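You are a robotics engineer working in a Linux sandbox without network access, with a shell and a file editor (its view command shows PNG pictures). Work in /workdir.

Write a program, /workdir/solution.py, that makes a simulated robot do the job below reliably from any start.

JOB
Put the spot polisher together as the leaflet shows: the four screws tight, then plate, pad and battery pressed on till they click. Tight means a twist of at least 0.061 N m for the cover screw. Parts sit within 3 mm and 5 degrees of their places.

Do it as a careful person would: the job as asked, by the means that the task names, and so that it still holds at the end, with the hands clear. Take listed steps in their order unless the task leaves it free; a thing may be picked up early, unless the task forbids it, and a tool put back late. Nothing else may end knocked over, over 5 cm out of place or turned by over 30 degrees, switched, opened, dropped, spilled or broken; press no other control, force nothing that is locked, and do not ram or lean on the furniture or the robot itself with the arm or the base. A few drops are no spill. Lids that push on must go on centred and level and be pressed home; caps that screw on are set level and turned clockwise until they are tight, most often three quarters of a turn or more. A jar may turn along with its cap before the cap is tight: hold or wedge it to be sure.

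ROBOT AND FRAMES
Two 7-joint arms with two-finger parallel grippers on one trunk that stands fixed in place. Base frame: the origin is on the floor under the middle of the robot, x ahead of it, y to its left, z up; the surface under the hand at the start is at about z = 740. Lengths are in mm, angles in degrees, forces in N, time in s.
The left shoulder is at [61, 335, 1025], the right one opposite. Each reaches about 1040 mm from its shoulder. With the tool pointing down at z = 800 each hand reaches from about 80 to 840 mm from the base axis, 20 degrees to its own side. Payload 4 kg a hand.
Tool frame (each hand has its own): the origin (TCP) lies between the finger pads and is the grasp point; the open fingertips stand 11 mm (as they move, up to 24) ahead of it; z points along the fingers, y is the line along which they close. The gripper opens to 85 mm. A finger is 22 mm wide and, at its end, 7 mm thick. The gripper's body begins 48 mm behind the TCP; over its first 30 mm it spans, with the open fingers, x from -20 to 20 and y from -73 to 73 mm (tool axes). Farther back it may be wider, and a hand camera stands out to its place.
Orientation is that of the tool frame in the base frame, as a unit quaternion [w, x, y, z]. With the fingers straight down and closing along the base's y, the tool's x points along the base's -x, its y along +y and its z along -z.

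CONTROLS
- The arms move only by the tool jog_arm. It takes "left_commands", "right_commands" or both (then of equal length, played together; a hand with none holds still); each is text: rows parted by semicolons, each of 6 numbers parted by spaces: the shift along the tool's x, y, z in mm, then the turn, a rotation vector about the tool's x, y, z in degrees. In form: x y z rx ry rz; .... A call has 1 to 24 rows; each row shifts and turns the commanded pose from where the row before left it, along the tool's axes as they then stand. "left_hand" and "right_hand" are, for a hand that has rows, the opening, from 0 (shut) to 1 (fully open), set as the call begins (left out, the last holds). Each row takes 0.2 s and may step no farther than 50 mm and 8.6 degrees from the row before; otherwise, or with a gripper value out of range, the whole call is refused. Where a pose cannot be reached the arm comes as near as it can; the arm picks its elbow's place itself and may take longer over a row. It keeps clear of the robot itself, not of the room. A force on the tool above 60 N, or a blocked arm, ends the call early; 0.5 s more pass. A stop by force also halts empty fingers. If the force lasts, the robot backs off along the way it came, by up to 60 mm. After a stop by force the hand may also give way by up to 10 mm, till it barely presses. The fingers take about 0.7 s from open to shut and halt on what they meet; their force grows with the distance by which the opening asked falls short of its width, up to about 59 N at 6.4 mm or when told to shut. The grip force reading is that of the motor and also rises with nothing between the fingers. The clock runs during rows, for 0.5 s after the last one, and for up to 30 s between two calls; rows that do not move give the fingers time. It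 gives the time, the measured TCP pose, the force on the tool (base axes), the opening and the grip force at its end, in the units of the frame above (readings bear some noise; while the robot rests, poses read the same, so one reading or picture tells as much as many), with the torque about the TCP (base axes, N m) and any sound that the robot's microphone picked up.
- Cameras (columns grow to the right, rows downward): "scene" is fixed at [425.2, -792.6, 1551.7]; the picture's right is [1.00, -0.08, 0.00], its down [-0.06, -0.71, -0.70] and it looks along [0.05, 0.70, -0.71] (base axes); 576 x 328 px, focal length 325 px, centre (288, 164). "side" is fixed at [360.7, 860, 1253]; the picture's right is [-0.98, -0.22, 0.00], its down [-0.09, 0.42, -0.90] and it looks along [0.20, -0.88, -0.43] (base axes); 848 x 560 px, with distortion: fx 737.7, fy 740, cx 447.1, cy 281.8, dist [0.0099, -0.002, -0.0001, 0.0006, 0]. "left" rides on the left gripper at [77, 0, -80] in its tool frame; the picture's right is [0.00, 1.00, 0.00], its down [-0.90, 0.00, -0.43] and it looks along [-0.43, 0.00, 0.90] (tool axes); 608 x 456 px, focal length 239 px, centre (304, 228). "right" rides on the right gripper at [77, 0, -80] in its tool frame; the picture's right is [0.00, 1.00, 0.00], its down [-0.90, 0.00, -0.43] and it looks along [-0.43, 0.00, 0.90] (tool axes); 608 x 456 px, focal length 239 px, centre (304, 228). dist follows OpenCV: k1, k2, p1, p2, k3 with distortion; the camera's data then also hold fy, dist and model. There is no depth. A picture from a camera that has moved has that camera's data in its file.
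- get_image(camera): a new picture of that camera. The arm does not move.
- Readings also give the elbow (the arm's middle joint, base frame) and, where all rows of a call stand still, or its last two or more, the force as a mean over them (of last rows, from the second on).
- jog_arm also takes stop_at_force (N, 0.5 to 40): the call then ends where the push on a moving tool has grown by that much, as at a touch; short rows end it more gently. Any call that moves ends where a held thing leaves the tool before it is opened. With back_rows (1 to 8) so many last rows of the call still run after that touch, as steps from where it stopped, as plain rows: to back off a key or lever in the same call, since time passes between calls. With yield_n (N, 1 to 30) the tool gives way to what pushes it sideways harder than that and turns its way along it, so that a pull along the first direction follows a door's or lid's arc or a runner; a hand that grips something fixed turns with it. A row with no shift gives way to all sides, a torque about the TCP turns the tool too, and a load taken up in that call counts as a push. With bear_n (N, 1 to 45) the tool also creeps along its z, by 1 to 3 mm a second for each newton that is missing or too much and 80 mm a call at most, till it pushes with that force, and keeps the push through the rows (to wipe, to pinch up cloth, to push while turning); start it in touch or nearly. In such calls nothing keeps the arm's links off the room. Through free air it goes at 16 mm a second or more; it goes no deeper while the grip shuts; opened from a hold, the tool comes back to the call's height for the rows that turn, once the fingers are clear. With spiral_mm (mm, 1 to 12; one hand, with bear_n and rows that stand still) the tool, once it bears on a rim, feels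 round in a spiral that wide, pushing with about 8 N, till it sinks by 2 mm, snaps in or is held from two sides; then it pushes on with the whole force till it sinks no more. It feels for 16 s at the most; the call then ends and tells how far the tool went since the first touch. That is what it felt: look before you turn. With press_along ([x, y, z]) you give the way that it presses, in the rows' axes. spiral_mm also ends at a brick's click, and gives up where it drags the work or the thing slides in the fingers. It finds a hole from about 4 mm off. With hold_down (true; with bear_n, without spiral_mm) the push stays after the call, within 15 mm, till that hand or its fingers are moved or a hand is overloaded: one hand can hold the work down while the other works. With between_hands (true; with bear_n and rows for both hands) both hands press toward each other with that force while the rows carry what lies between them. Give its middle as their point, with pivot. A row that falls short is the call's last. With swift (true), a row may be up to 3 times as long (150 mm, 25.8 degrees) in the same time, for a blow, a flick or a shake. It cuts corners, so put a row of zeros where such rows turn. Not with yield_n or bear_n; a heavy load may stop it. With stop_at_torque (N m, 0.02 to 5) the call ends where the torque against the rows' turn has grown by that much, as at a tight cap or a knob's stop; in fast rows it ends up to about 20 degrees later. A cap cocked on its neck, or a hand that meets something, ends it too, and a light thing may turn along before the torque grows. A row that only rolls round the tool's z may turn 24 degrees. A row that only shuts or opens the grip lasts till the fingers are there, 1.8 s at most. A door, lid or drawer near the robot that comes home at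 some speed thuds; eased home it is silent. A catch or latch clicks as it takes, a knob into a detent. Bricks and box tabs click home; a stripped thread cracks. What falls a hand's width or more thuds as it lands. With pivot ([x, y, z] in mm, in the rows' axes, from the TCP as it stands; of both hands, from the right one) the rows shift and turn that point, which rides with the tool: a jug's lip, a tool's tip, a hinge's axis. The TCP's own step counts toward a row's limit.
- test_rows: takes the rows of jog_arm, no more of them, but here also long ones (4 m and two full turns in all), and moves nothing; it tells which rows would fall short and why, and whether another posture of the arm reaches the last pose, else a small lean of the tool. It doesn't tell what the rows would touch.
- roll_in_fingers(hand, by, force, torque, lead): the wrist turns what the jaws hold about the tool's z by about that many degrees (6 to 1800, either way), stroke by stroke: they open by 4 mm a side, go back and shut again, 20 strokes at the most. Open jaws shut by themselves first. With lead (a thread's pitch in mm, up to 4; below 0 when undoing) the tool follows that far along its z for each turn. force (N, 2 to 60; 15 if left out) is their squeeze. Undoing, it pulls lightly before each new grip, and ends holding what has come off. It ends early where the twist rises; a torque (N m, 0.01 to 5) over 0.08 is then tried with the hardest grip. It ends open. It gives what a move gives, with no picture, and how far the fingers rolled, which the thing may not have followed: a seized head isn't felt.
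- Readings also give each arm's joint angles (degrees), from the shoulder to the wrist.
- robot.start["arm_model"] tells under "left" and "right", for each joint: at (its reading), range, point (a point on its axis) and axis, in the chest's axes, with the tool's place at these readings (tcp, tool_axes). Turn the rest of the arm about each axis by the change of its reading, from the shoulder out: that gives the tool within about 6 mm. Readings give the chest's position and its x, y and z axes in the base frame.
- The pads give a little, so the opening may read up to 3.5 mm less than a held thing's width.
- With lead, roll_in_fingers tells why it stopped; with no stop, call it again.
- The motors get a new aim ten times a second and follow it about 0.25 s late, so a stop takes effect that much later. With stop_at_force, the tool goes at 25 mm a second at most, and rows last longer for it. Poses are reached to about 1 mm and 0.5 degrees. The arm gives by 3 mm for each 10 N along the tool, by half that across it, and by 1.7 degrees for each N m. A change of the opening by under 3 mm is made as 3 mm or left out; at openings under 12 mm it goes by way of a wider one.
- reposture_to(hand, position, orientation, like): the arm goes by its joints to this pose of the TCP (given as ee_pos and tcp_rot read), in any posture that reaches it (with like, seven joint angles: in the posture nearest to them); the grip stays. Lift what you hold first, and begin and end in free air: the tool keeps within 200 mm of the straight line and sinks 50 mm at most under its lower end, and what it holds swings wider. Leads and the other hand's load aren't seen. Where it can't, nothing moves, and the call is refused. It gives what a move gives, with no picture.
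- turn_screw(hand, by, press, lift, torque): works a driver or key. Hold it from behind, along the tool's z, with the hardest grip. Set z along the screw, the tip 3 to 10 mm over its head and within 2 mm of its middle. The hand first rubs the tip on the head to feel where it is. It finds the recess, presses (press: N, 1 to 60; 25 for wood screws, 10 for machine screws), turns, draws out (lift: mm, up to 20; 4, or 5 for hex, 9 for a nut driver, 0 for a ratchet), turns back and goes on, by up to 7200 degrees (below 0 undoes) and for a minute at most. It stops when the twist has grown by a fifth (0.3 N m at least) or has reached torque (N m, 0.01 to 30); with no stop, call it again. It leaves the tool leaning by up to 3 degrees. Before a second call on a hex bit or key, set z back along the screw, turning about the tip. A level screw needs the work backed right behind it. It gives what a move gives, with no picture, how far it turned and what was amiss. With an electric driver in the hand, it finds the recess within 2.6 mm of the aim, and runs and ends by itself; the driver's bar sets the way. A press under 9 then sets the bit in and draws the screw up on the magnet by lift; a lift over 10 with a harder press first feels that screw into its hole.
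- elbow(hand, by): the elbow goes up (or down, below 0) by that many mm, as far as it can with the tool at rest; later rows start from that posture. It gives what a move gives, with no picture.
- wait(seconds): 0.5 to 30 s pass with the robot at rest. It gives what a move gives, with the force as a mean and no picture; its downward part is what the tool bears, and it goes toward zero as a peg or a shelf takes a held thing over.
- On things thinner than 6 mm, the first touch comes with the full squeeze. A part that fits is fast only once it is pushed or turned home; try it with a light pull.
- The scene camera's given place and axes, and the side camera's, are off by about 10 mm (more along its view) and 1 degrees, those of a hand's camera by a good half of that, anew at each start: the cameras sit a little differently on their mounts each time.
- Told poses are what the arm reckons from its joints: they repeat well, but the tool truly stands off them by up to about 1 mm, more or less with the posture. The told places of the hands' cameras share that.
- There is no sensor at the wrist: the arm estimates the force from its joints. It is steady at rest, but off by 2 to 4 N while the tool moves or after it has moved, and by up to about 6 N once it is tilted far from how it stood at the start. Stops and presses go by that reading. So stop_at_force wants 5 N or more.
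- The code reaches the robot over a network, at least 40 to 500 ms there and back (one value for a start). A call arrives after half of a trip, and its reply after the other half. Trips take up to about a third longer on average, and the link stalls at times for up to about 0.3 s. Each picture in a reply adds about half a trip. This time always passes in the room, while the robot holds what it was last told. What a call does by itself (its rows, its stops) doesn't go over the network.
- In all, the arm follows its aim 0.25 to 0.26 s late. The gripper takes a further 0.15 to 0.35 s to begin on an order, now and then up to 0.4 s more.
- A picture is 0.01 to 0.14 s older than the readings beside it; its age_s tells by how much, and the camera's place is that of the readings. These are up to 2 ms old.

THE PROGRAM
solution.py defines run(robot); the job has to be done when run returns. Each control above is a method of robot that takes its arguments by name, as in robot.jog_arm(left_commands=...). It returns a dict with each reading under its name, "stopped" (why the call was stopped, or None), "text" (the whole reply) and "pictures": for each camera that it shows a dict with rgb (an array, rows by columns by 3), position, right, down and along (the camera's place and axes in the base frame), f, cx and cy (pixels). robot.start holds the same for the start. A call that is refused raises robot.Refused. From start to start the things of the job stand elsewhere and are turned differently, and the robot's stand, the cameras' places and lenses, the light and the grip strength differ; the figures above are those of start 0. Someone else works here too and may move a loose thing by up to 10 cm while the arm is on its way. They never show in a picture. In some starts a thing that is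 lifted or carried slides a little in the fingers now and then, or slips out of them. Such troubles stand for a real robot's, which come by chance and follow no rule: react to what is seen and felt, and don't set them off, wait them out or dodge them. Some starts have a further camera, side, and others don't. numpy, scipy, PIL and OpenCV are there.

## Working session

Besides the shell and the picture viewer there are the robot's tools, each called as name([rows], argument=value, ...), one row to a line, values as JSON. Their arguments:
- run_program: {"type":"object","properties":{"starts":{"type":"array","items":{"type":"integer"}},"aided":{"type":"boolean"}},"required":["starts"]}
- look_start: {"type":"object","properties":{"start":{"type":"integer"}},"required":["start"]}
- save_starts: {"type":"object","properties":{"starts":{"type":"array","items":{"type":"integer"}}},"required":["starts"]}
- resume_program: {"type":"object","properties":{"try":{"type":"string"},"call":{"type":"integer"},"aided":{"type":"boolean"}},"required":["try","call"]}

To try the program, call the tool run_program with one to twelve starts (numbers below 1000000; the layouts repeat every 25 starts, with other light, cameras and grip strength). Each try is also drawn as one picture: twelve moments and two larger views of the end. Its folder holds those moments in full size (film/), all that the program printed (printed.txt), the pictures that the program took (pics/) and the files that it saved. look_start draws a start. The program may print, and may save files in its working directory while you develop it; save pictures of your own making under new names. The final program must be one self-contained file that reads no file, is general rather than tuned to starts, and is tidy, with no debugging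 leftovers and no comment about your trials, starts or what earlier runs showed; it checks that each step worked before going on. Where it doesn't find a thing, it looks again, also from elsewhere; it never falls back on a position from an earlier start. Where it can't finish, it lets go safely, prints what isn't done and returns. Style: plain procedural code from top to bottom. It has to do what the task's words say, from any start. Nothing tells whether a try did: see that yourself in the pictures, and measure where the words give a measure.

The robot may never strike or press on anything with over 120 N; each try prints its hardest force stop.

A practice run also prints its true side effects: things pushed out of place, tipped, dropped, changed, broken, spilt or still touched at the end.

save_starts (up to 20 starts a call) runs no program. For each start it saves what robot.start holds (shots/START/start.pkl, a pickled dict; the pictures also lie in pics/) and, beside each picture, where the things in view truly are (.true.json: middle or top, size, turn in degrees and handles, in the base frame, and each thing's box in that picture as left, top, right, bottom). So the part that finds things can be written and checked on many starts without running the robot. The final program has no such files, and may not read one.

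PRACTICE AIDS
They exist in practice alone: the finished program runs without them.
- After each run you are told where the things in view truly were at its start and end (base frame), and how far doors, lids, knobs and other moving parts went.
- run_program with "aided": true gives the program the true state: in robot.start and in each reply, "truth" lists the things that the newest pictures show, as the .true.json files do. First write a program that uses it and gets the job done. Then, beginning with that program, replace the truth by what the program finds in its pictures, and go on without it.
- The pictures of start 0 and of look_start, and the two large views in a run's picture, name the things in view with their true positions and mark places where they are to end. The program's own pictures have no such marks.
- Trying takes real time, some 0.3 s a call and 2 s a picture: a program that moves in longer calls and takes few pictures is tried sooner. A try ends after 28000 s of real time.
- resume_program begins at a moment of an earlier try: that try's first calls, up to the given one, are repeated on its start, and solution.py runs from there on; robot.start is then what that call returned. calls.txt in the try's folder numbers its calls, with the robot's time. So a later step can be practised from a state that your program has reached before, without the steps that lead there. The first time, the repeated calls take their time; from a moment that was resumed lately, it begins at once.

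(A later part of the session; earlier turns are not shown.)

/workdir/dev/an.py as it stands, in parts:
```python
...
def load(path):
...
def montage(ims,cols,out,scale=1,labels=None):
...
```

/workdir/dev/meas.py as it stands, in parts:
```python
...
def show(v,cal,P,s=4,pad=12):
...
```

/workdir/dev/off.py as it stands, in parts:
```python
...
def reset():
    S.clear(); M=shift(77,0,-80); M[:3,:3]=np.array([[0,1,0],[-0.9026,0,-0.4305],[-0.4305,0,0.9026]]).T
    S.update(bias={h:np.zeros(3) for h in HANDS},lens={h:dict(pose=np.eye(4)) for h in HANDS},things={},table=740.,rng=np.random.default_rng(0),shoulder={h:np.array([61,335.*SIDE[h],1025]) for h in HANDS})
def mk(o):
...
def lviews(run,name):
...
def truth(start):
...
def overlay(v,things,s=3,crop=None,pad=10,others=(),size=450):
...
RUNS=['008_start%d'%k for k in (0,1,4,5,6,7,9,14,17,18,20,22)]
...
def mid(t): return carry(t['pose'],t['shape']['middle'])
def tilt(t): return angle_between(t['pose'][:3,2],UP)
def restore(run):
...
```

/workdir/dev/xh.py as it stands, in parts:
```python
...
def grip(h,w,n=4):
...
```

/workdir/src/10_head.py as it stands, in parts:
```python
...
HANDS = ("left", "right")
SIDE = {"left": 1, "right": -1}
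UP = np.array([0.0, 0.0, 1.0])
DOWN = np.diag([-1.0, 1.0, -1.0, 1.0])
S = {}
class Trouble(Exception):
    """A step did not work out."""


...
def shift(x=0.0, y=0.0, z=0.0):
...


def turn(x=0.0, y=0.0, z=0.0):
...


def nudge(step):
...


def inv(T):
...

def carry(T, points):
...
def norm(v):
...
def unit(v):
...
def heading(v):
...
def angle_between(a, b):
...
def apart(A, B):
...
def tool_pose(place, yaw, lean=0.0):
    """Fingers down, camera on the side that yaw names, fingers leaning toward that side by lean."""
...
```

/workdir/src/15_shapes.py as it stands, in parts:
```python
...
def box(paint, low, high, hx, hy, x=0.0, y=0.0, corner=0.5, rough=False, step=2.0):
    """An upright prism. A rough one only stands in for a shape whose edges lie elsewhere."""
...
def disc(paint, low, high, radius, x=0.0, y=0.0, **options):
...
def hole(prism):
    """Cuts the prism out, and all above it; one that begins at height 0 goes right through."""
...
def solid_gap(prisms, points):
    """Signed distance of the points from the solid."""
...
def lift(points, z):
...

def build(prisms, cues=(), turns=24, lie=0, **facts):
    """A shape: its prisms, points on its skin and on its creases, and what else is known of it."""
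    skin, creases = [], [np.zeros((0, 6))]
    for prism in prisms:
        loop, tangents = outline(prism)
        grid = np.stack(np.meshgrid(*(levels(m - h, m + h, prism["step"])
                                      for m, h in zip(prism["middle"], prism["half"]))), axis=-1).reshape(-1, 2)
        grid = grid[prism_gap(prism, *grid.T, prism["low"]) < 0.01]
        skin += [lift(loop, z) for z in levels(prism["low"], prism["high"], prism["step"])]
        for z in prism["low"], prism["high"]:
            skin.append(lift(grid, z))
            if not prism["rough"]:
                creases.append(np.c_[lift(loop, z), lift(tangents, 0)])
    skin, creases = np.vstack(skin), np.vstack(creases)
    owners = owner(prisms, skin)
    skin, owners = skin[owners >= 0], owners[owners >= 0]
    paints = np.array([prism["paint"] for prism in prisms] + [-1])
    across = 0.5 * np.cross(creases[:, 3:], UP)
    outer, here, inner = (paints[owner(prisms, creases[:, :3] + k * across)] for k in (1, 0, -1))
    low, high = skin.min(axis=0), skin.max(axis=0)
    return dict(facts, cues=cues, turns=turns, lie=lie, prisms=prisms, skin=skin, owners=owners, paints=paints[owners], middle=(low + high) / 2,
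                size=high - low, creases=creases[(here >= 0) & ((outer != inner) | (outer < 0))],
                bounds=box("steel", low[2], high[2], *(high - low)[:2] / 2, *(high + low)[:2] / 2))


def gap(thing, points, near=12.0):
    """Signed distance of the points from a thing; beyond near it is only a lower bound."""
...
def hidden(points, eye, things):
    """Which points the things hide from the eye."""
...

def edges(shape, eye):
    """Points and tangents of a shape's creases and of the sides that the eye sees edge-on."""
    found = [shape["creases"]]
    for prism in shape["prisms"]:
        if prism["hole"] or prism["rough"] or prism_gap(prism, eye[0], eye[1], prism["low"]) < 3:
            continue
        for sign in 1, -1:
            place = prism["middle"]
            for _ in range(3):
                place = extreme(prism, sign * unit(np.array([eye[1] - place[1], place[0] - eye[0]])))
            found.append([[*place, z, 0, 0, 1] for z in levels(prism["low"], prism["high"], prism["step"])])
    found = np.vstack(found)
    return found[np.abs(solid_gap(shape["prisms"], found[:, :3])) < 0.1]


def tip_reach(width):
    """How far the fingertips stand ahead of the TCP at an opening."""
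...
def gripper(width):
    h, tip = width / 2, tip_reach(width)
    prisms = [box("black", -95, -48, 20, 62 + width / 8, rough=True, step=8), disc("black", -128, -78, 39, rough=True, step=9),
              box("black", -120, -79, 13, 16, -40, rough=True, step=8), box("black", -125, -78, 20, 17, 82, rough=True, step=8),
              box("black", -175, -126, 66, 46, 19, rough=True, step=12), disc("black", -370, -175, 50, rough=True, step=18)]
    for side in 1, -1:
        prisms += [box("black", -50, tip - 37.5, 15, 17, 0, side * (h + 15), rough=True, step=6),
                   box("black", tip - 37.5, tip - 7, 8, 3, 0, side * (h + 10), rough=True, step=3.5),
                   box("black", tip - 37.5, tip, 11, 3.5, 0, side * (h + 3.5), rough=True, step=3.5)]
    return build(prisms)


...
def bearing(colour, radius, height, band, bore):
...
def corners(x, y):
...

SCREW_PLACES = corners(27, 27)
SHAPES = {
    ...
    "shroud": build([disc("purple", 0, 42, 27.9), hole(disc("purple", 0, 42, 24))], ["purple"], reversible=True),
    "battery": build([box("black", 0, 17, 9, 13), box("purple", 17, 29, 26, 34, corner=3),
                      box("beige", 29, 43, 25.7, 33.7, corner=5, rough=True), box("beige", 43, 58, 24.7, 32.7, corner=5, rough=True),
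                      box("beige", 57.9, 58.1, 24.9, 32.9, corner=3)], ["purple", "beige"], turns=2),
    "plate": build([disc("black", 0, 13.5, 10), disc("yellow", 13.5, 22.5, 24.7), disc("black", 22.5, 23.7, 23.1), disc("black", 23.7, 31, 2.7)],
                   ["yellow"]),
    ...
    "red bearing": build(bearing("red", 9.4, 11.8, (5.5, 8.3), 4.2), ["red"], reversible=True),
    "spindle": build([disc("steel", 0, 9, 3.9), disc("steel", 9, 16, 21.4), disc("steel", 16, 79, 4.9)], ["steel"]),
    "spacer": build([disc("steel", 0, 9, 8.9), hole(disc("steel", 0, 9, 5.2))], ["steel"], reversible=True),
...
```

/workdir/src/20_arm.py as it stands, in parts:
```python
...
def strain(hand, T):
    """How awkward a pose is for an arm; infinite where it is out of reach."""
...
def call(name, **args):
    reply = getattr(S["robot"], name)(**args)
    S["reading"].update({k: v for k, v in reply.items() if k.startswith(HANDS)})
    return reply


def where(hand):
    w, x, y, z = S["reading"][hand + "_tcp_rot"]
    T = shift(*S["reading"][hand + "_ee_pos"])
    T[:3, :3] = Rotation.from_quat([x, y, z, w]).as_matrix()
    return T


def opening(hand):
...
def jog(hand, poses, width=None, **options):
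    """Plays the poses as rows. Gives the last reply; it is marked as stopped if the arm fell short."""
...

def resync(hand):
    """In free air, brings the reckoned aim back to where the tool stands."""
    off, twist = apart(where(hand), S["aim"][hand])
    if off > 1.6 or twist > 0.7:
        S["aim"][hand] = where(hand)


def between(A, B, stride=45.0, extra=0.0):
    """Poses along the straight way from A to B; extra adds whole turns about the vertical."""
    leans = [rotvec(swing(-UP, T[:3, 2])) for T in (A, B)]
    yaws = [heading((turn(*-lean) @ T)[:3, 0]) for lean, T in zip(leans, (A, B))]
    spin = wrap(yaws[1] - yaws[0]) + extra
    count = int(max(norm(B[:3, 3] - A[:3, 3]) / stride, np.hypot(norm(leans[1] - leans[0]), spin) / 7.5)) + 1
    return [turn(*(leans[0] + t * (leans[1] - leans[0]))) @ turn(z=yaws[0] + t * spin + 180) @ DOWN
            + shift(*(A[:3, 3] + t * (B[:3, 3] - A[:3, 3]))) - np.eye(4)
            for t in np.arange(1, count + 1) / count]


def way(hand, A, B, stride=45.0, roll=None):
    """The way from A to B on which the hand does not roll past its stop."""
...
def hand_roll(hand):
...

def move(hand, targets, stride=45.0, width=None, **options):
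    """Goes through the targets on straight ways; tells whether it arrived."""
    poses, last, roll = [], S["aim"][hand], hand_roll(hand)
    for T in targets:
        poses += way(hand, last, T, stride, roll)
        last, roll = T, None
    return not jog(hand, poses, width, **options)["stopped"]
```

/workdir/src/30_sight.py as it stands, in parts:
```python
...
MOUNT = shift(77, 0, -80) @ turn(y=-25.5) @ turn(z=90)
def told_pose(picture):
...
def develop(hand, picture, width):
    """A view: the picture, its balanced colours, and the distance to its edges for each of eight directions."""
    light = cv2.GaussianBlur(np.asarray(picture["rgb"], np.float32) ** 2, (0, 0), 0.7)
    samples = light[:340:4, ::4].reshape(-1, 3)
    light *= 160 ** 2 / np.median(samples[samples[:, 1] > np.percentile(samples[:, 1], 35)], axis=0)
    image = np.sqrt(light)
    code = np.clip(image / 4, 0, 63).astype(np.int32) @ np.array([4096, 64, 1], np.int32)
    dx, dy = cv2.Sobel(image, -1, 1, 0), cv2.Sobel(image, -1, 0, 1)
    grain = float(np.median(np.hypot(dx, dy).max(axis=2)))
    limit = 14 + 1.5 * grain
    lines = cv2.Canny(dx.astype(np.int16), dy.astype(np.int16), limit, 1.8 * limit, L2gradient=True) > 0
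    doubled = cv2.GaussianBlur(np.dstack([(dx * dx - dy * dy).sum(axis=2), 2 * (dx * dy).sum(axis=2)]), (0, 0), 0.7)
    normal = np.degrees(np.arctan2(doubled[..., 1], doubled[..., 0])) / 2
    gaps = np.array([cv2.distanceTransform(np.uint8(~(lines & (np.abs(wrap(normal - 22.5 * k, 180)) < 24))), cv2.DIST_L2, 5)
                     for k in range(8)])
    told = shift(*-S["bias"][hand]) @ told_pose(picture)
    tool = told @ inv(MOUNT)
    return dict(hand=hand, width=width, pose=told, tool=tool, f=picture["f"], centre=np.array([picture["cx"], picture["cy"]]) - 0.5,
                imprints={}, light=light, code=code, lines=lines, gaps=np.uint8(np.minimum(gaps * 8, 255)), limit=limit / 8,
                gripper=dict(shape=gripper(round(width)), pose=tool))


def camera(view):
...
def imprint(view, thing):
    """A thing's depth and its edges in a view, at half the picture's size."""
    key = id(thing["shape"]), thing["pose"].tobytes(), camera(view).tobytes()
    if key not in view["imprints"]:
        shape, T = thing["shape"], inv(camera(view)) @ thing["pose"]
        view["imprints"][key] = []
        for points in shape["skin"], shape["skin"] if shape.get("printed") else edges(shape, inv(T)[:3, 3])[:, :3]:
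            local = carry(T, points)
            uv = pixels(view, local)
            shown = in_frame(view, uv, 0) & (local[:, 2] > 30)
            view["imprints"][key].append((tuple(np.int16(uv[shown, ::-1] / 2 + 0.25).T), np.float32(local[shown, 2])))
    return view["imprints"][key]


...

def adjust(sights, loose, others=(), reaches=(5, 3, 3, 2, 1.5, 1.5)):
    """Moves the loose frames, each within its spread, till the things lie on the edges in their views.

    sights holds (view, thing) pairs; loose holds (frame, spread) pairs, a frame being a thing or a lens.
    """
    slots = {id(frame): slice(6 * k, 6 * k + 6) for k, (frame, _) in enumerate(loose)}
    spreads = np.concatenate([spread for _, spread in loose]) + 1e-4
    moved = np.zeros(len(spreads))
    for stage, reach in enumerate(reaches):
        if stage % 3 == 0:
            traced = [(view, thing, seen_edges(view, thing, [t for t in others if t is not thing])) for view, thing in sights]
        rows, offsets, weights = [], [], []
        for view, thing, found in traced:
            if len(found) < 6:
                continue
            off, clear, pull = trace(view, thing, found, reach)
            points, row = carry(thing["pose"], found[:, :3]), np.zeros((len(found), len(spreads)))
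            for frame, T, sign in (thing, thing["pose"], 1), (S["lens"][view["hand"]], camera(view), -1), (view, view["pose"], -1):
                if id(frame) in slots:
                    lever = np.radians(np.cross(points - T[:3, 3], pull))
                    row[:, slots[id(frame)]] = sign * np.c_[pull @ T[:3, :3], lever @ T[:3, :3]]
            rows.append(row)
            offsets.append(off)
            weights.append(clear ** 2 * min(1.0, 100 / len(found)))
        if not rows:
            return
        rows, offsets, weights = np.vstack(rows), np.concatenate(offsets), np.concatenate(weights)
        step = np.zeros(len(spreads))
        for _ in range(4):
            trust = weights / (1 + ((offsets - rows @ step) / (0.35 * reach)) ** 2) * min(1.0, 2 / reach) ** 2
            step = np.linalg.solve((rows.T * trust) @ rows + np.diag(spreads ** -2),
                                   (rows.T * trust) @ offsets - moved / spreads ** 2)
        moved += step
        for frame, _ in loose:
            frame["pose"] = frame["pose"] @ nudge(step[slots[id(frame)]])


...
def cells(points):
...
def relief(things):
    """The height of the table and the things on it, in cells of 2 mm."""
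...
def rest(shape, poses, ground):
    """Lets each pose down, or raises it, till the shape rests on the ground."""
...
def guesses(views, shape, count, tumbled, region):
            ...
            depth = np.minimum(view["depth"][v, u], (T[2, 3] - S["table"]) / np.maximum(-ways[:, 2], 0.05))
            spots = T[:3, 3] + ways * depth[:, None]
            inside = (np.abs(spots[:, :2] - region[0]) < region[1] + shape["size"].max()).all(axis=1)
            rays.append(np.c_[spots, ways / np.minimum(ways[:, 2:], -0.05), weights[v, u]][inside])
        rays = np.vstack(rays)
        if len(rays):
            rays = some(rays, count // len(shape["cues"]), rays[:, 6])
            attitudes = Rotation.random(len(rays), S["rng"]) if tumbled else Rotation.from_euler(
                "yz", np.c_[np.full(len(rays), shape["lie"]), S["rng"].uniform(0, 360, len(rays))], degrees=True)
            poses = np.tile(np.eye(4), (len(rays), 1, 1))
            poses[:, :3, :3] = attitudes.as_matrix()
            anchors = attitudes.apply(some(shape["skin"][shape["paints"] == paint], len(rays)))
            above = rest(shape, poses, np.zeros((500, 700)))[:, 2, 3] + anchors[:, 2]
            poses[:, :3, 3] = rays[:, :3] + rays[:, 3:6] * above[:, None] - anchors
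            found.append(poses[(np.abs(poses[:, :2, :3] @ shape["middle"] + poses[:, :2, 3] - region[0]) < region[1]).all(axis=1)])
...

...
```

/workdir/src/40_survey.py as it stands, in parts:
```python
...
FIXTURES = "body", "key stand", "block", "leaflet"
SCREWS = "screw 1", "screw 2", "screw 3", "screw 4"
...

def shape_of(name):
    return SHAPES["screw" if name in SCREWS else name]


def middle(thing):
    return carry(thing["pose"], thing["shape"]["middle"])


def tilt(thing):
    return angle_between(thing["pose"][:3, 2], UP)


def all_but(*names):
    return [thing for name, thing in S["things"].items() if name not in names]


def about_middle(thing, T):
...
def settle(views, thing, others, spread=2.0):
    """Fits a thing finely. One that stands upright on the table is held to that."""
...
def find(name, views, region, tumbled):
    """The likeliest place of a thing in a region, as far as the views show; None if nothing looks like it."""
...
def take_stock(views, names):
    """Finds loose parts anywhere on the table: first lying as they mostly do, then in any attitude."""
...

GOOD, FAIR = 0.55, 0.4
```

View /workdir/tmp/a.png

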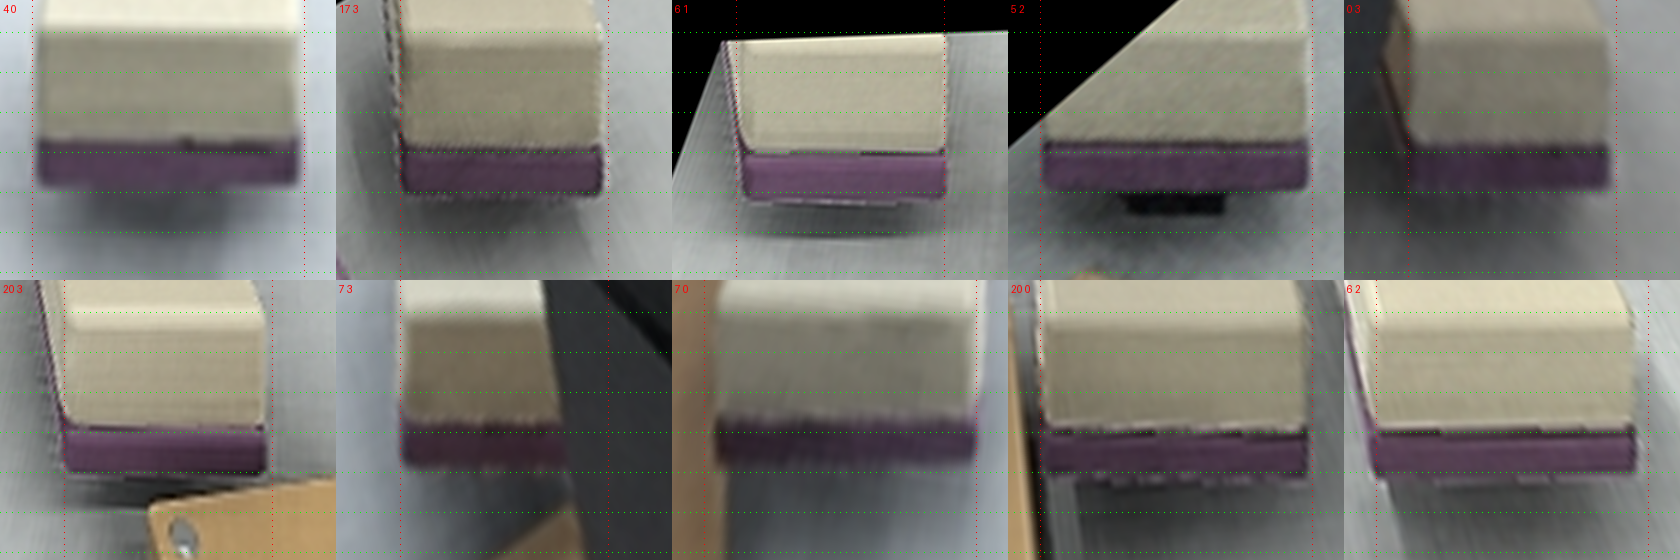

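```bash
cd /workdir && python3 - <<'E'
s=open('src/15_shapes.py').read()
a=s.index('    "battery": build('); b=s.index('    "plate": build(')
s=s[:a]+'''    "battery": build([box("black", 0, 19.5, 9, 13), box("purple", 19.5, 31.5, 25.3, 33.2, corner=2),
                      box("beige", 31.5, 57.6, 25.3, 33.2, corner=3), box("beige", 57.6, 59, 23.5, 31.5, corner=3, rough=True)],
                     ["purple", "beige"], turns=2),
'''+s[b:]
s=s.replace('lie=0, **facts','lies=(0,), **facts').replace('lie=lie,','lies=lies,').replace('lie=30,','lies=[30],').replace('lie=84)','lies=[84, 84, 0])').replace('4.9)], ["steel"])','4.9)], ["steel"], lies=[0, 30, 105])')
open('src/15_shapes.py','w').write(s)
s=open('src/30_sight.py').read()
s=s.replace('np.full(len(rays), shape["lie"])','S["rng"].choice(shape["lies"], len(rays))')
open('src/30_sight.py','w').write(s)
E
cat > tmp/t6.py <<'E'
exec(open('/workdir/dev/off.py').read())
ims=[];lab=[]
for run in (9,18,1,14,4,7):
    k='battery' if run not in (4,7) else 'spindle'
    V=restore('008_start%d'%run); x=S['things'][k]
    V=lviews('008_start%d'%run,'close'); t=time.time()
    x=find(k,V,(mid(x)[:2],np.array([20,20])),True)
    c=[t for t in truth(run) if k in t['name']][0]; print(run,mid(x)-c['centre'],tilt(x),c['tilt'],x.get('merit'),time.time()-t)
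for run in (5,22):
    V=restore('008_start%d'%run); c=[t for t in truth(run) if 'screw' in t['name'] and t['tilt']<20][0]
    for k in SCREWS:
        if k in S['things'] and min(norm(mid(S['things'][k])-t['centre']) for t in truth(run))>5: del S['things'][k]
    k=[k for k in SCREWS if k not in S['things']][0]
    V=lviews('008_start%d'%run,'close')
    for reg,tb in (((np.array(c['centre'][:2]),np.array([20,20])),False),((np.array(c['centre'][:2]),np.array([20,20])),True),(TABLE,False)):
        x=find(k,V,reg,tb); print(run,mid(x)-c['centre'],tilt(x),c['tilt'],x.get('merit'))
        if reg is not TABLE and not tb:
          for v in V: ims.append(overlay(v,[x],9,pad=8,size=200,others=all_but())); lab.append('%d'%(run))
montage(ims,8,'tmp/a.png',1,lab)
E
python3 tmp/t6.py
```

```text
9 [7.92 1.09 1.47] 14.220644474786873 7 0.8245080181924218 1.6708054542541504
18 [ 1.78 -0.75  1.67] 33.847075813050914 35 0.7521147544400932 0.8384122848510742
1 [-0.32  0.25  2.26] 39.8242148525862 37 0.7397012255953743 0.8365151882171631
14 [0.07 0.74 0.86] 36.69355876511761 37 0.8522958863779853 0.8276646137237549
4 [ -0.91 -18.22   4.36] 9.57938888607713 36 0.5638870194911216 2.0429470539093018
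7 [-2.19 -0.92  0.44] 21.4087666737029 29 0.6561183724578803 0.9409048557281494
5 [ 0.18  0.26 -1.7 ] 0.003623709557291026 0 0.5650721862413356
5 [-0.36  0.72 -0.63] 178.64220289547382 0 0.6142409291502101
5 [-86.09 188.83  -5.65] 83.70032444780915 0 0.5705768386458091
22 [ 0.2  -1.37  0.18] 1.3952548227978323 0 0.4981002650035879
22 [-0.46 -1.41  0.54] 173.6871326294996 0 0.5180080293306274
22 [ 0.24 -1.39 -2.36] 0.003623706238222246 0 0.47129311004085567
```

```bash
cd /workdir
python3 - <<'E'
s=open('src/15_shapes.py').read()
s=s.replace('box("black", -50, tip - 37.5, 15, 17, 0, side * (h + 15), rough=True, step=6)','box("black", -50, tip - 37.5, 15, 16, 0, side * (h + 16), rough=True, step=6)')
a=s.index('SCREW_PLACES = corners')
s=s[:a]+'''def grip(width, low, high, heights, spins=range(0, 360, 15), offset=0.0):
    """Where the fingers may close: on a stretch of the part's height, from the given sides."""
    return dict(width=width, low=low, high=high, heights=heights, spins=list(spins), offset=offset)


SCREW_PLACES = corners(27, 27)
SHAPES = {
    "body": build(
        [box("black", 0, 4, 50, 162, y=-107, corner=3), box("purple", 4, 64, 30, 44, y=-81, rough=True),
         box("black", 4, 58, 25, 31, y=-155, rough=True), box("steel", 4, 22, 42, 6, y=-108, rough=True),
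         box("purple", 8, 56, 31, 35, y=-220, corner=6), hole(box("black", 36, 56, 9.3, 13.3, y=-220)),
         box("steel", 8, 66, 38, 38, corner=6), hole(box("steel", 63, 66, 34.4, 34.4, corner=3)), hole(disc("steel", 49, 63, 24)),
         hole(disc("steel", 42, 49, 9.8)), *(hole(disc("black", 45, 63, 2.6, *at)) for at in SCREW_PLACES)],
        ["purple"], turns=1),
    "key stand": build(
        [box("wood", 0, 11, 48, 85, corner=3), disc("wood", 11, 40, 8, 25, -45), disc("black", 40, 95, 2.2, 25, -45),
         box("red", 95, 110, 7.5, 39.5, 25, -45, corner=4), *(hole(disc("black", 0, 11, 2.7, -25, y)) for y in (-60, -20, 20, 60))],
        ["wood"], turns=1),
    "block": build(
        [box("wood", 0, 22, 36, 85, corner=3), hole(disc("black", 3, 22, 4.3, y=45)), hole(box("wood", 3, 22, 9.6, 13.6, y=-35))],
        ["wood"], turns=1),
    "leaflet": build([box("paper", 0, 300, 1.5, 210, step=3)], ["paper"], turns=1, lies=[30], printed=True),
    "red bearing": build(
        bearing("red", 9.4, 11.8, (5.5, 8.3), 4.2), ["red"], reversible=True, seat=shift(z=42), grips=[grip(19, 0, 11.5, [8])]),
    "spindle": build(
        [disc("steel", 0, 9, 3.9), disc("steel", 9, 16, 21.4), disc("steel", 16, 79, 4.9)], ["steel"], lies=[0, 30, 105],
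        seat=shift(z=45), grips=[grip(10, 17, 78, [45, 65])]),
    "cover": build(
        [box("steel", 0, 6, 33.5, 33.5, corner=3), disc("steel", 6, 8.5, 23.5), disc("steel", 8.5, 21.3, 15.4),
         hole(disc("steel", 15, 21.3, 11.6)), hole(disc("steel", 0, 15, 5.7)), *(hole(disc("steel", 0, 6, 2.7, *at)) for at in SCREW_PLACES)],
        ["steel"], turns=4, seat=shift(z=63), grips=[grip(31, 9, 21, [15]), grip(67, 0, 6, [3], range(0, 360, 90))]),
    "screw": build(
        [disc("black", 0, 18, 2.4, step=1.2), disc("black", 18, 23, 4.1, step=1.2)], ["black"], lies=[84, 84, 0],
        seat=shift(z=56), grips=[grip(8.5, 18, 23, [20.5]), grip(5, 1, 5, [3])]),
    "blue bearing": build(
        bearing("blue", 10.9, 13.8, (6.6, 9.5), 5.2), ["blue"], reversible=True, seat=shift(z=78), grips=[grip(22, 0, 13.5, [10])]),
    "spacer": build(
        [disc("steel", 0, 9, 8.9), hole(disc("steel", 0, 9, 5.2))], ["steel"], reversible=True,
        seat=shift(z=92), grips=[grip(18, 0, 9, [4.5])]),
    "counterweight": build(
        [disc("brass", 0, 11.8, 19.8), hole(box("brass", 0, 11.8, 16, 24, -8)), disc("brass", 0, 11.8, 10.8), hole(disc("brass", 0, 11.8, 5.4))],
        ["brass"], turns=1, reversible=True, seat=shift(z=101) @ turn(z=-90),
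        grips=[grip(31, 0, 11.8, [6], range(-120, -59, 15), 4.5), grip(31, 0, 11.8, [6], range(60, 121, 15), -4.5)]),
    "shroud": build(
        [disc("purple", 0, 42, 27.9), hole(disc("purple", 0, 42, 24))], ["purple"], reversible=True,
        seat=shift(z=69), grips=[grip(56, 0, 42, [28])]),
    "plate": build(
        [disc("black", 0, 13.5, 10), disc("yellow", 13.5, 22.5, 24.7), disc("black", 22.5, 23.7, 23.1), disc("black", 23.7, 31, 2.7)],
        ["yellow"], seat=shift(z=114), click=1, press=(13, 23.7), grips=[grip(50, 13.5, 22.5, [18]), grip(5.6, 24, 31, [28])]),
    "pad": build(
        [disc("steel", 0, 4, 27.7), disc("orange", 4, 21.6, 27.9), hole(disc("black", 0, 21.6, 4.4))],
        ["orange"], seat=shift(z=137), click=2, press=(0, 21.6), soft=35, grips=[grip(56, 0, 21.6, [11])]),
    "battery": build(
        [box("black", 0, 19.5, 9, 13), box("purple", 19.5, 31.5, 25.3, 33.2, corner=2), box("beige", 31.5, 57.6, 25.3, 33.2, corner=3),
         box("beige", 57.6, 59, 23.5, 31.5, corner=3, rough=True)],
        ["purple", "beige"], turns=2, seat=shift(0, -220, 39), click=12, press=(0, 59),
        grips=[grip(51, 20, 57, [44], (90, 270)), grip(66.5, 20, 57, [44], (0, 180))]),
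}
'''
open('src/15_shapes.py','w').write(s)

s=open('src/30_sight.py').read()
s=s.replace('''        for points in shape["skin"], shape["skin"] if shape.get("printed") else edges(shape, inv(T)[:3, 3])[:, :3]:
''','''        busy = np.array([prism["rough"] or "printed" in shape for prism in shape["prisms"]])[shape["owners"]]
        for points in shape["skin"], np.r_[shape["skin"][busy], edges(shape, inv(T)[:3, 3])[:, :3]]:
''')
s=s.replace('told = shift(*-S["bias"][hand]) @ told_pose(picture)','told = shift(*S["offset"][hand] - S["bias"][hand]) @ told_pose(picture)')
s=s.replace('''            for frame, T, sign in (thing, thing["pose"], 1), (S["lens"][view["hand"]], camera(view), -1), (view, view["pose"], -1):''','''            for frame, T, sign in (thing, pivot(thing), 1), (S["lens"][view["hand"]], camera(view), -1), (view, pivot(view), -1):''')
s=s.replace('''            frame["pose"] = frame["pose"] @ nudge(step[slots[id(frame)]])''','''            frame["pose"] = pivot(frame) @ nudge(step[slots[id(frame)]]) @ inv(pivot(frame)) @ frame["pose"]''')
s=s.replace('''def adjust(''','''def middle(thing):
    return carry(thing["pose"], thing["shape"]["middle"])


def pivot(frame):
    """The axes in which a frame's spread is given: a held thing's grip, else base axes for things."""
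    if "grip" in frame:
        return frame["grip"]
    return shift(*middle(frame)) if "shape" in frame else frame["pose"]


def adjust(''').replace('a frame being a thing or a lens','a frame being a thing, a view or a lens')
s=s.replace('''def edges(''','''def edges(''')
open('src/30_sight.py','w').write(s)

s=open('src/20_arm.py').read()
s=s.replace('''    S["reading"].update({k: v for k, v in reply.items() if k.startswith(HANDS)})
''','''    S["reading"].update({k: v for k, v in reply.items() if k.startswith(HANDS)})
    S["clicked"] |= "snap" in str(reply.get("heard"))
''').replace('''    T = shift(*S["reading"][hand + "_ee_pos"])
''','''    T = shift(*S["offset"][hand] + S["reading"][hand + "_ee_pos"])
''')
a=s.index('def resync('); b=s.index('def between(')
s=s[:a]+'''def stay(hand, width=None, rows=1, **options):
    return jog(hand, [S["aim"][hand]] * rows, width, **options)


def resync(hand, T):
    """In free air, brings the reckoned aim back to the pose at which the tool is found."""
    off, twist = apart(T, S["aim"][hand])
    aim = T.copy() if twist > 0.4 else S["aim"][hand].copy()
    aim[:3, 3] = T[:3, 3] if off > 1 else (T[:3, 3] + S["aim"][hand][:3, 3]) / 2
    S["aim"][hand] = aim


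'''+s[b:]
s=s[:s.index('def move(')]+'''def move(hand, targets, stride=45.0, width=None, rests=0, **options):
    """Goes through the targets on straight ways, and rests there for some rows. Gives the reply."""
    stops = [S["aim"][hand], *targets]
    poses = [T for A, B in zip(stops, stops[1:]) for T in between(A, B, stride)]
    return jog(hand, poses + poses[-1:] * rests, width, **options)
'''
open('src/20_arm.py','w').write(s)

s=open('src/40_survey.py').read()
s=s.replace('''def middle(thing):
    return carry(thing["pose"], thing["shape"]["middle"])


''','').replace('''

GOOD, FAIR = 0.55, 0.4
''','').replace('''

def shape_of''','''GOOD, FAIR = 0.55, 0.4


def shape_of''',1)
open('src/40_survey.py','w').write(s)
s=open('dev/off.py').read()
s=s.replace("S.update(bias=","S.update(offset={h:np.zeros(3) for h in HANDS},clicked=False,bias=")
open('dev/off.py','w').write(s)
E
cat > src/45_ways.py <<'E'


# ---------------------------------------------------------------- getting about

def roof(things, margin):
    """The relief of the things, widened on all sides by a margin."""
    size = 2 * int(margin / 2) + 1
    return cv2.dilate(relief(things), cv2.getStructuringElement(cv2.MORPH_ELLIPSE, (size, size)))


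def rise_needed(T, points, ceiling):
    points = carry(T, points)
    return max(0.0, (ceiling[cells(points)] + 12 - points[:, 2]).max())


def within_reach(hand, T):
    """The pose, drawn in toward the shoulder if the arm would be overstretched."""
    span = T[:3, 3] - 309.5 * T[:3, 2] - S["shoulder"][hand]
    spare = np.sqrt(729 ** 2 - span[2] ** 2) - norm(span[:2])
    return shift(*unit(span[:2]) * min(spare, 0)) @ T


def travel(hand, target, width=None):
    """Takes the hand, and what it holds, to a pose: straight up, over what lies between, and straight down."""
    other = HANDS[hand == "left"]
    if other in S["busy"] and target is not PARKING[hand]:
        travel(other, PARKING[other])
        S["busy"].remove(other)
    S["busy"].add(hand)
    held = S["held"] if S["held"] and S["held"]["hand"] == hand else None
    points = [gripper(round(w))["skin"] for w in (opening(hand), width) if w is not None]
    if held:
        points.append(carry(inv(held["hold"]), shape_of(held["name"])["skin"]))
    ceiling, points = roof(all_but(held and held["name"]), 22), np.vstack(points)
    poses = [S["aim"][hand], *way(hand, S["aim"][hand], target, 40, hand_roll(hand))]
    own = np.array([T[2, 3] for T in poses])
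    needs = np.array([rise_needed(T, points, ceiling) for T in poses])
    heights = np.pad(np.where(needs > 0, own + needs, 0), 1)
    heights = np.maximum(own, np.max([heights[:-2], heights[1:-1], heights[2:]], axis=0))
    heights = np.minimum(np.maximum.accumulate(heights), np.maximum.accumulate(heights[::-1])[::-1])
    stops = [within_reach(hand, shift(z=z - T[2, 3]) @ T) for T, z in zip(poses, heights)] + [target]
    if width is not None and needs[0] > 0:
        arrive(hand, move(hand, stops[:1]))
    arrive(hand, move(hand, stops, 48, width, rests=2))
    resync(hand, where(hand))


def arrive(hand, reply):
    """Checks that a move ended where it should, and that what the hand held is still there."""
    held = S["held"]
    if held and held["hand"] == hand:
        S["things"][held["name"]]["pose"] = where(hand) @ inv(held["hold"])
        if opening(hand) < held["width"] - 3 or "left the tool" in (reply["stopped"] or ""):
            S["held"] = None
            raise Trouble("the %s slipped out" % held["name"])
    if reply["stopped"]:
        raise Trouble("the %s arm was stopped: %s" % (hand, reply["stopped"]))


PARKING = {hand: tool_pose((380, 500 * SIDE[hand], 1000), 20 * SIDE[hand]) for hand in HANDS}
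STATIONS = [(480, 400, 0, 0), (690, 400, 0, 22), (720, 200, 0, 25), (680, 10, 0, 25), (500, 30, -50, 0), (470, 200, 0, 0)]


def look(hand):
    view = develop(hand, S["robot"].get_image(camera=hand)["pictures"][hand], opening(hand))
    resync(hand, view["tool"])
    return view


def survey(height, aside=0):
    """Views of the whole table from both hands."""
    views = []
    for hand in HANDS:
        for x, y, yaw, lean in STATIONS:
            travel(hand, tool_pose((x - aside, SIDE[hand] * (y + aside), height), SIDE[hand] * yaw, lean), 85)
            views.append(look(hand))
    return views


def align(views, extra=()):
    """Shifts a hand's reckoning, and its views, so that they agree with the fixed things that they show."""
    hand, others, fixed = views[0]["hand"], [*all_but(S["held"] and S["held"]["name"]), *extra], FIXTURES[:3]
    trials = [dict(view) for view in views]
    adjust([(view, S["things"][name]) for view in trials for name in fixed], [(view, [1, 1, 0.7, 0, 0, 0]) for view in trials],
           others, (4, 2, 1.5, 1.5))
    change = np.mean([trial["pose"][:3, 3] - view["pose"][:3, 3] for trial, view in zip(trials, views)], axis=0)
    S["offset"][hand] = S["offset"][hand] + change
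    S["aim"][hand] = shift(*change) @ S["aim"][hand]
    for view in views:
        view["pose"] = shift(*change) @ view["pose"]
        view["tool"] = view["gripper"]["pose"] = shift(*change) @ view["tool"]


def viewpoint(hand, point, bearing, others, ceiling):
    """A handy pose from which the camera sees the point, from the side that the bearing names if it can."""
    choices = []
    for slant, distance, yaw, lean in itertools.product((36, 22, 8), (150, 190, 240), range(-120, 121, 30), (0, 15, 30, 45)):
        T = tool_pose((0, 0, 0), yaw, lean)
        eye = point + distance * (turn(z=bearing) @ turn(y=slant))[:3, 2]
        T[:3, 3] = eye - carry(T, MOUNT[:3, 3])
        x, y, z = carry(inv(T @ MOUNT), point)
        if abs(x) < 0.8 * z and -0.6 * z < y < 0.1 * z:
            choices.append((strain(hand, T) + (36 - slant) / 12 + distance / 50 + apart(T, S["aim"][hand])[1] / 60, T, eye))
    for cost, T, eye in sorted(choices, key=lambda choice: choice[0]):
        if np.isfinite(cost) and not rise_needed(T, gripper(85)["skin"], ceiling) and not hidden(point[None], eye, others)[0]:
            return T


def nearer_hand(point):
    if len(S["busy"]) == 1 and norm((point - S["shoulder"][min(S["busy"])])[:2]) < 640:
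        return min(S["busy"])
    return HANDS[int(point[1] < 0)]


def look_around(point, but=None, count=3, hand=None):
    """Close views of a point from different sides."""
    hand, views, ceiling = hand or nearer_hand(point), [], roof(all_but(), 22)
    start = heading((S["aim"][hand] @ MOUNT)[:3, 3] - point)
    for k in range(count):
        T = viewpoint(hand, point, start + 120 * k, all_but(but), ceiling)
        if T is not None:
            travel(hand, T, 85)
            views.append(look(hand))
    if views:
        align(views)
    return views


def recognise(name, views, known):
    """The part as close views show it, near where it was known to be or else farther off; None if it isn't there."""
    place, best = middle(known)[:2], settle(views, dict(known), all_but(name))
    for reach, tumbled in (15, False), (25, True), (200, False), (200, True):
        if reach < 100 or best["merit"] < GOOD:
            found = find(name, views, (place, np.full(2, reach)), tumbled)
            if found and found["merit"] > best["merit"] + (0.05 if tumbled else 0.01):
                best = found
    return best if best["merit"] > FAIR else None


def nooks():
    """Places beside and within the fixed things that are hard to see from afar."""
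    return [carry(S["things"][name]["pose"], spot) for name, spot in (
        ("block", (0, -35, 24)), ("block", (-60, 20, 5)), ("body", (70, -200, 5)), ("body", (70, -30, 5)), ("body", (0, 0, 130)),
        ("body", (-70, -30, 5)), ("body", (-70, -220, 5)))]


def locate(name):
    """Brings a part's pose up to date from close by. One that isn't where it was is looked for everywhere."""
    hunts = [lambda: survey(950, 0), *(functools.partial(look_around, spot) for spot in nooks()), lambda: survey(920, 50)]
    if name not in S["things"]:
        hunts.insert(0, hunts.pop(1))
    for hunt in *hunts, None:
        for _ in range(3):
            known = S["things"].get(name)
            views = look_around(middle(known) + 3 * UP, name) if known else []
            found = recognise(name, views, known) if views else None
            S["things"].pop(name, None)
            if found:
                S["things"][name] = found
                if norm(middle(found) - middle(known)) < 20:
                    return
        if hunt:
            take_stock(hunt(), [name])
    raise Lost("the %s is nowhere to be seen" % name)
E
cat > src/50_plan.py <<'E'


# ---------------------------------------------------------------- choosing a grasp

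BACK_OFF = 35.0
STEEPEST = 61.0


def seat(name):
    """Where a part comes to rest on the polisher, before it is pressed home or screwed in."""
    place = SCREW_PLACES[SCREWS.index(name)] if name in SCREWS else (0, 0)
    return S["things"]["body"]["pose"] @ shift(*place, shape_of(name).get("click", 0)) @ shape_of(name)["seat"]


def holds(shape):
    """The ways to hold a shape, apart from the side they come from: each with its tool pose in the shape's frame."""
    if "holds" not in shape:
        shape["holds"] = []
        for line in shape["grips"]:
            width = shape.get("soft", line["width"])
            points, tip = gripper(round(line["width"] + 3))["skin"] + (0, 0, 1), tip_reach(width)
            points = points[points[:, 2] > -60]
            for height, pitch, side, depth in itertools.product(line["heights"], range(-180, 180, 10), (0, -5, 5, -8.5, 8.5),
                                                                (1, 2.5, 4, 6, 9, 14)):
                T = shift(0, line["offset"], height) @ DOWN @ turn(y=pitch) @ shift(side, 0, depth - tip)
                stretch = carry(inv(T), lift(np.zeros((60, 2)), 0) + np.linspace(line["low"], line["high"], 60)[:, None] * UP)
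                touch = np.mean((np.abs(stretch[:, 0]) < 10.2) & (stretch[:, 2] < tip - 0.8) & (stretch[:, 2] > tip - 36))
                touch *= line["high"] - line["low"]
                if touch > 2.4 and solid_gap(shape["prisms"], carry(turn(z=line["spins"][0]) @ T, points)).min() > 0.7:
                    lever = norm(carry(inv(T), shape["middle"])[[0, 2]] - (0, tip - 8))
                    cost = 6 / min(touch, 14) + abs(side) / 15 + min(abs(pitch), 90) / 60 + lever / 60 + (line["width"] < 6)
                    shape["holds"].append(dict(line=line, pitch=pitch, pose=T, cost=cost, width=width))
    return shape["holds"]


def crowding(poses, width, room):
    """The cost of having the gripper at these poses: it grows near things, and is infinite where they collide."""
    others, ceiling = room
    points = np.vstack([carry(T, gripper(round(width))["skin"]) for T in poses])
    low = points[:, 2].min() - S["table"]
    points = points[points[:, 2] < ceiling[cells(points)] + 6]
    nearest = min((gap(thing, points).min() for thing in others), default=6) if len(points) and low > 0.4 else 6
    return np.inf if low <= 0.4 or nearest < 0.6 else 0.4 / min(low, 3) + 3 / min(nearest, 6) - 0.5


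def retreat(T):
    """The way by which the open hand comes to a grasp and leaves it."""
    back = T @ shift(z=-BACK_OFF)
    return [T, T @ shift(z=-BACK_OFF / 4), T @ shift(z=-BACK_OFF / 2), back, shift(z=25) @ back, shift(z=60) @ back]


def clearing(T, hold, room, plays):
    """The cost of a grasp at T, coming, lifting and going, and how far to open the fingers for it."""
    cost = crowding([shift(z=z) @ T for z in (0, 8, 20, 45)], hold["width"], room)
    if not np.isfinite(cost):
        return cost, None
    widths = [min(85, max(13, hold["line"]["width"] + play)) for play in plays]
    more, width = min((crowding(retreat(T), w, room) + 4 / (w - hold["line"]["width"]), w) for w in widths)
    return cost + more, width


def effort(hand, T, rise):
    lean = angle_between(T[:3, 2], -UP)
    if lean > STEEPEST or not np.isfinite(strain(hand, shift(z=rise) @ T)):
        return np.inf
    return strain(hand, T) + (lean / 60) ** 2


def cheapest(hand, hold, choices, room):
    """Of some (cost, tool pose) choices for letting go, the best once reach and room are counted in."""
    best = dict(cost=np.inf)
    for cost, T in sorted(((cost + effort(hand, T, 50), T) for cost, T in choices), key=lambda choice: choice[0]):
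        if cost + 0.3 < best["cost"]:
            more, width = clearing(T, hold, room, (12, 6))
            if cost + more < best["cost"]:
                best = dict(cost=cost + more, target=T, release=width)
    return best


def seatings(name, hold):
    """The tool poses that bring a part held in this way to its seat."""
    turns = min(shape_of(name)["turns"], 12)
    return [(0.0, seat(name) @ turn(z=360 * k / turns) @ hold) for k in range(turns)]


def free_spot(name):
    """A clear place on the table that both hands reach."""
    clear = 2 * cv2.distanceTransform(np.uint8(relief(all_but(name)) < S["table"] + 2), cv2.DIST_L2, 5)
    spots = np.array(list(itertools.product(range(420, 521, 10), range(-200, 201, 10))), float)
    return spots[np.argmax(np.minimum(clear[cells(spots)], 90) - 0.15 * norm(spots - (450, 0)))]


def stagings(name, hold, spot):
    """Tool poses that set a part down at the spot, costed by how ill it then lies for the next grasp."""
    shape = shape_of(name)
    leans = sorted(range(-60, 61, 10), key=lambda lean: abs(
        angle_between((tool_pose((0, 0, 0), 0, lean) @ inv(hold))[:3, 2], UP) - shape["lies"][0]))
    poses = np.array([tool_pose((0, 0, 0), yaw, lean) @ inv(hold) for lean in leans[:4] for yaw in range(0, 360, 45)])
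    poses[:, :2, 3] = spot - poses[:, :2, :3] @ shape["middle"]
    poses = rest(shape, poses, np.full((500, 700), S["table"] + 0.5))
    return [(5 + abs(angle_between(P[:3, 2], UP) - shape["lies"][0]) / 10 + 2 * P[0, 2], P @ hold) for P in poses]


def plan(name, shunned=()):
    """The best way to take a part to its seat, or failing that to a place where it can be taken better."""
    thing, shape = S["things"][name], shape_of(name)
    room, spot, picks = (all_but(name), roof(all_but(name), 8)), free_spot(name), []
    if shape["turns"] > 4 and tilt(thing) > 8:
        thing["pose"] = thing["pose"] @ turn(z=heading(thing["pose"][2]))
    for hold in holds(shape):
        poses = thing["pose"] @ np.array([SPINS[spin] for spin in hold["line"]["spins"]]) @ hold["pose"]
        usable = (poses[:, 2, 2] < -np.cos(np.radians(STEEPEST))) & (np.abs(poses[:, 2, 1]) < 0.66)
        picks += [(hold["cost"] + 4 * T[2, 1] ** 2, hold, spin, T) for spin, T, ok in zip(hold["line"]["spins"], poses, usable) if ok]
    best, ends = dict(cost=np.inf), {}
    for first, hold, spin, T in sorted(picks, key=lambda pick: pick[0]):
        if first + 1.2 > best["cost"]:
            break
        if carry(T, gripper(round(hold["width"]))["skin"][::3])[:, 2].min() < S["table"]:
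            continue
        cleared = None
        for hand in HANDS:
            cost = first + effort(hand, T, 50) + sum(2 for h, pose in shunned if h == hand and apart(pose, T)[1] < 25)
            if cost + 1.2 > best["cost"] or not np.isfinite(cost):
                continue
            more, width = cleared = cleared or clearing(T, hold, room, (20, 12, 6))
            key = hand, id(hold), spin * (shape["turns"] < 5)
            if cost + more + 0.6 < best["cost"]:
                held = SPINS[spin] @ hold["pose"]
                if key not in ends:
                    ends[key] = dict(cheapest(hand, hold, seatings(name, held), room), final=True)
                    if ends[key]["cost"] > 5 and cost + more + 5 < best["cost"]:
                        staged = dict(cheapest(hand, hold, stagings(name, held, spot), room), final=False)
                        ends[key] = min(ends[key], staged, key=lambda end: end["cost"])
                if cost + more + ends[key]["cost"] < best["cost"]:
                    best = dict(ends[key], cost=cost + more + ends[key]["cost"], name=name, hand=hand, hold=held, opening=width,
                                width=hold["width"], pinch=hold["line"])
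    if not np.isfinite(best["cost"]):
        raise Trouble("there is no way to grasp the %s" % name)
    return best


SPINS = {spin: turn(z=spin) for spin in range(-360, 360, 15)}
E
python3 - <<'E'
s=open('/workdir/src/10_head.py').read()
s=s.replace('''    """A step did not work out."""
''','''    """A step did not work out, but may be tried again."""


class Lost(Exception):
    """The job cannot go on."""
''')
open('/workdir/src/10_head.py','w').write(s)
E
cat > dev/tplan.py <<'E'
import os; os.environ['OMP_NUM_THREADS']=os.environ['OPENBLAS_NUM_THREADS']='1'
exec(open('/workdir/dev/off.py').read())
from multiprocessing import Pool
ORDER=['red bearing','spindle','cover',*SCREWS,'blue bearing','spacer','counterweight','shroud','plate','pad','battery']
def desc(p,x):
    G=p['hold']; T=x['pose']@G; c=carry(inv(G),[0,0,(p['pinch']['low']+p['pinch']['high'])/2])
    return '%s%s w%.0f pitch%.0f lean%.0f x%.0f d%.0f o%.0f/%.0f c%.1f'%(p['hand'][0],'' if p['final'] else ' STAGE',p['width'],np.degrees(np.arctan2(G[2,0],-G[2,2])),angle_between(T[:3,2],-UP),c[0],tip_reach(p['width'])-c[2],p['opening'],p['release'],p['cost'])
def one(run):
    reset(); d=pickle.load(open(f'/workdir/tmp/{run}.pkl','rb')); S['table']=d['table']; S['things']={k:dict(shape=shape_of(k),pose=p) for k,p in d['things'].items()}
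    o=run
    for k in ORDER:
        if k not in S['things']: continue
        for i in range(3):
            t=time.time(); x=S['things'][k]
            try: p=plan(k)
            except Trouble as e: o+='\n  %s: %s'%(k,e); break
            if V or not p['final'] or p['cost']>6 or time.time()-t>6: o+='\n  %s %s t%.0f: %s %.0fs'%(k,mid(x).round(),tilt(x),desc(p,x),time.time()-t)
            if p['final']: break
            x['pose']=p['target']@inv(p['hold'])
        x['pose']=seat(k)@shift(z=-5*(k in SCREWS))
    return o
V=len(sys.argv)==2
if __name__=='__main__':
    for k in ORDER: holds(shape_of(k))
    runs=[r if '_' in r else '008_start'+r for r in sys.argv[1:]] or RUNS
    with Pool(2) as p:
        for o in p.imap(one,runs): print(o,flush=True)
E
time python3 dev/tplan.py 0
```

```text
008_start0
  red bearing [678. 361. 746.] t0: l STAGE w19 pitch0 lean0 x0 d4 o39/31 c6.9 16s
  red bearing [430.  50. 747.] t0: r STAGE w19 pitch0 lean0 x0 d4 o39/31 c6.9 23s
  red bearing [430.  50. 747.] t0: r STAGE w19 pitch0 lean0 x0 d4 o39/31 c6.9 24s
  spindle [ 771. -422.  780.] t0: r w10 pitch10 lean10 x0 d16 o30/22 c1.8 0s
  cover [452. 208. 751.] t0: l w31 pitch0 lean0 x0 d4 o51/43 c1.9 0s
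  screw 1 [ 491. -171.  744.] t82: r STAGE w8 pitch80 lean2 x0 d2 o28/20 c8.0 1s
  screw 1 [430.  50. 745.] t80: r STAGE w8 pitch70 lean10 x0 d2 o28/20 c8.1 2s
  screw 1 [430.  50. 745.] t80: r STAGE w8 pitch70 lean10 x0 d2 o28/20 c8.1 2s
  screw 2 [ 670. -163.  744.] t82: r STAGE w8 pitch-80 lean2 x0 d2 o28/20 c7.4 1s
  screw 2 [430.  50. 745.] t80: r STAGE w8 pitch70 lean10 x0 d2 o28/20 c8.1 2s
  screw 2 [430.  50. 745.] t80: r STAGE w8 pitch70 lean10 x0 d2 o28/20 c8.1 2s
  screw 3 [ 428. -454.  744.] t81: r STAGE w8 pitch-80 lean1 x0 d4 o28/20 c7.5 1s
  screw 3 [430.  50. 745.] t80: r STAGE w8 pitch70 lean10 x0 d2 o28/20 c8.1 2s
  screw 3 [430.  50. 745.] t80: r STAGE w8 pitch70 lean10 x0 d2 o28/20 c8.1 2s
  screw 4: there is no way to grasp the screw 4
  blue bearing [682. -32. 747.] t0: r w22 pitch0 lean0 x0 d-2 o42/34 c3.9 18s
  spacer [615. 224. 745.] t0: l w18 pitch0 lean0 x0 d1 o38/30 c2.8 2s
  counterweight [399. -50. 746.] t0: l w31 pitch0 lean0 x0 d2 o51/43 c2.2 0s
  shroud [711.  80. 761.] t0: l w56 pitch10 lean10 x-1 d7 o76/68 c1.7 0s
  plate [ 770. -176.  756.] t0: r w50 pitch10 lean10 x-0 d9 o70/62 c2.0 0s
  pad [767. -44. 751.] t0: r w35 pitch20 lean20 x-0 d2 o76/68 c2.3 1s
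  battery [ 494. -310.  770.] t0: r w66 pitch0 lean0 x0 d8 o85/78 c1.7 0s
real	1m47.090s
user	1m42.834s
sys	0m0.279s
```

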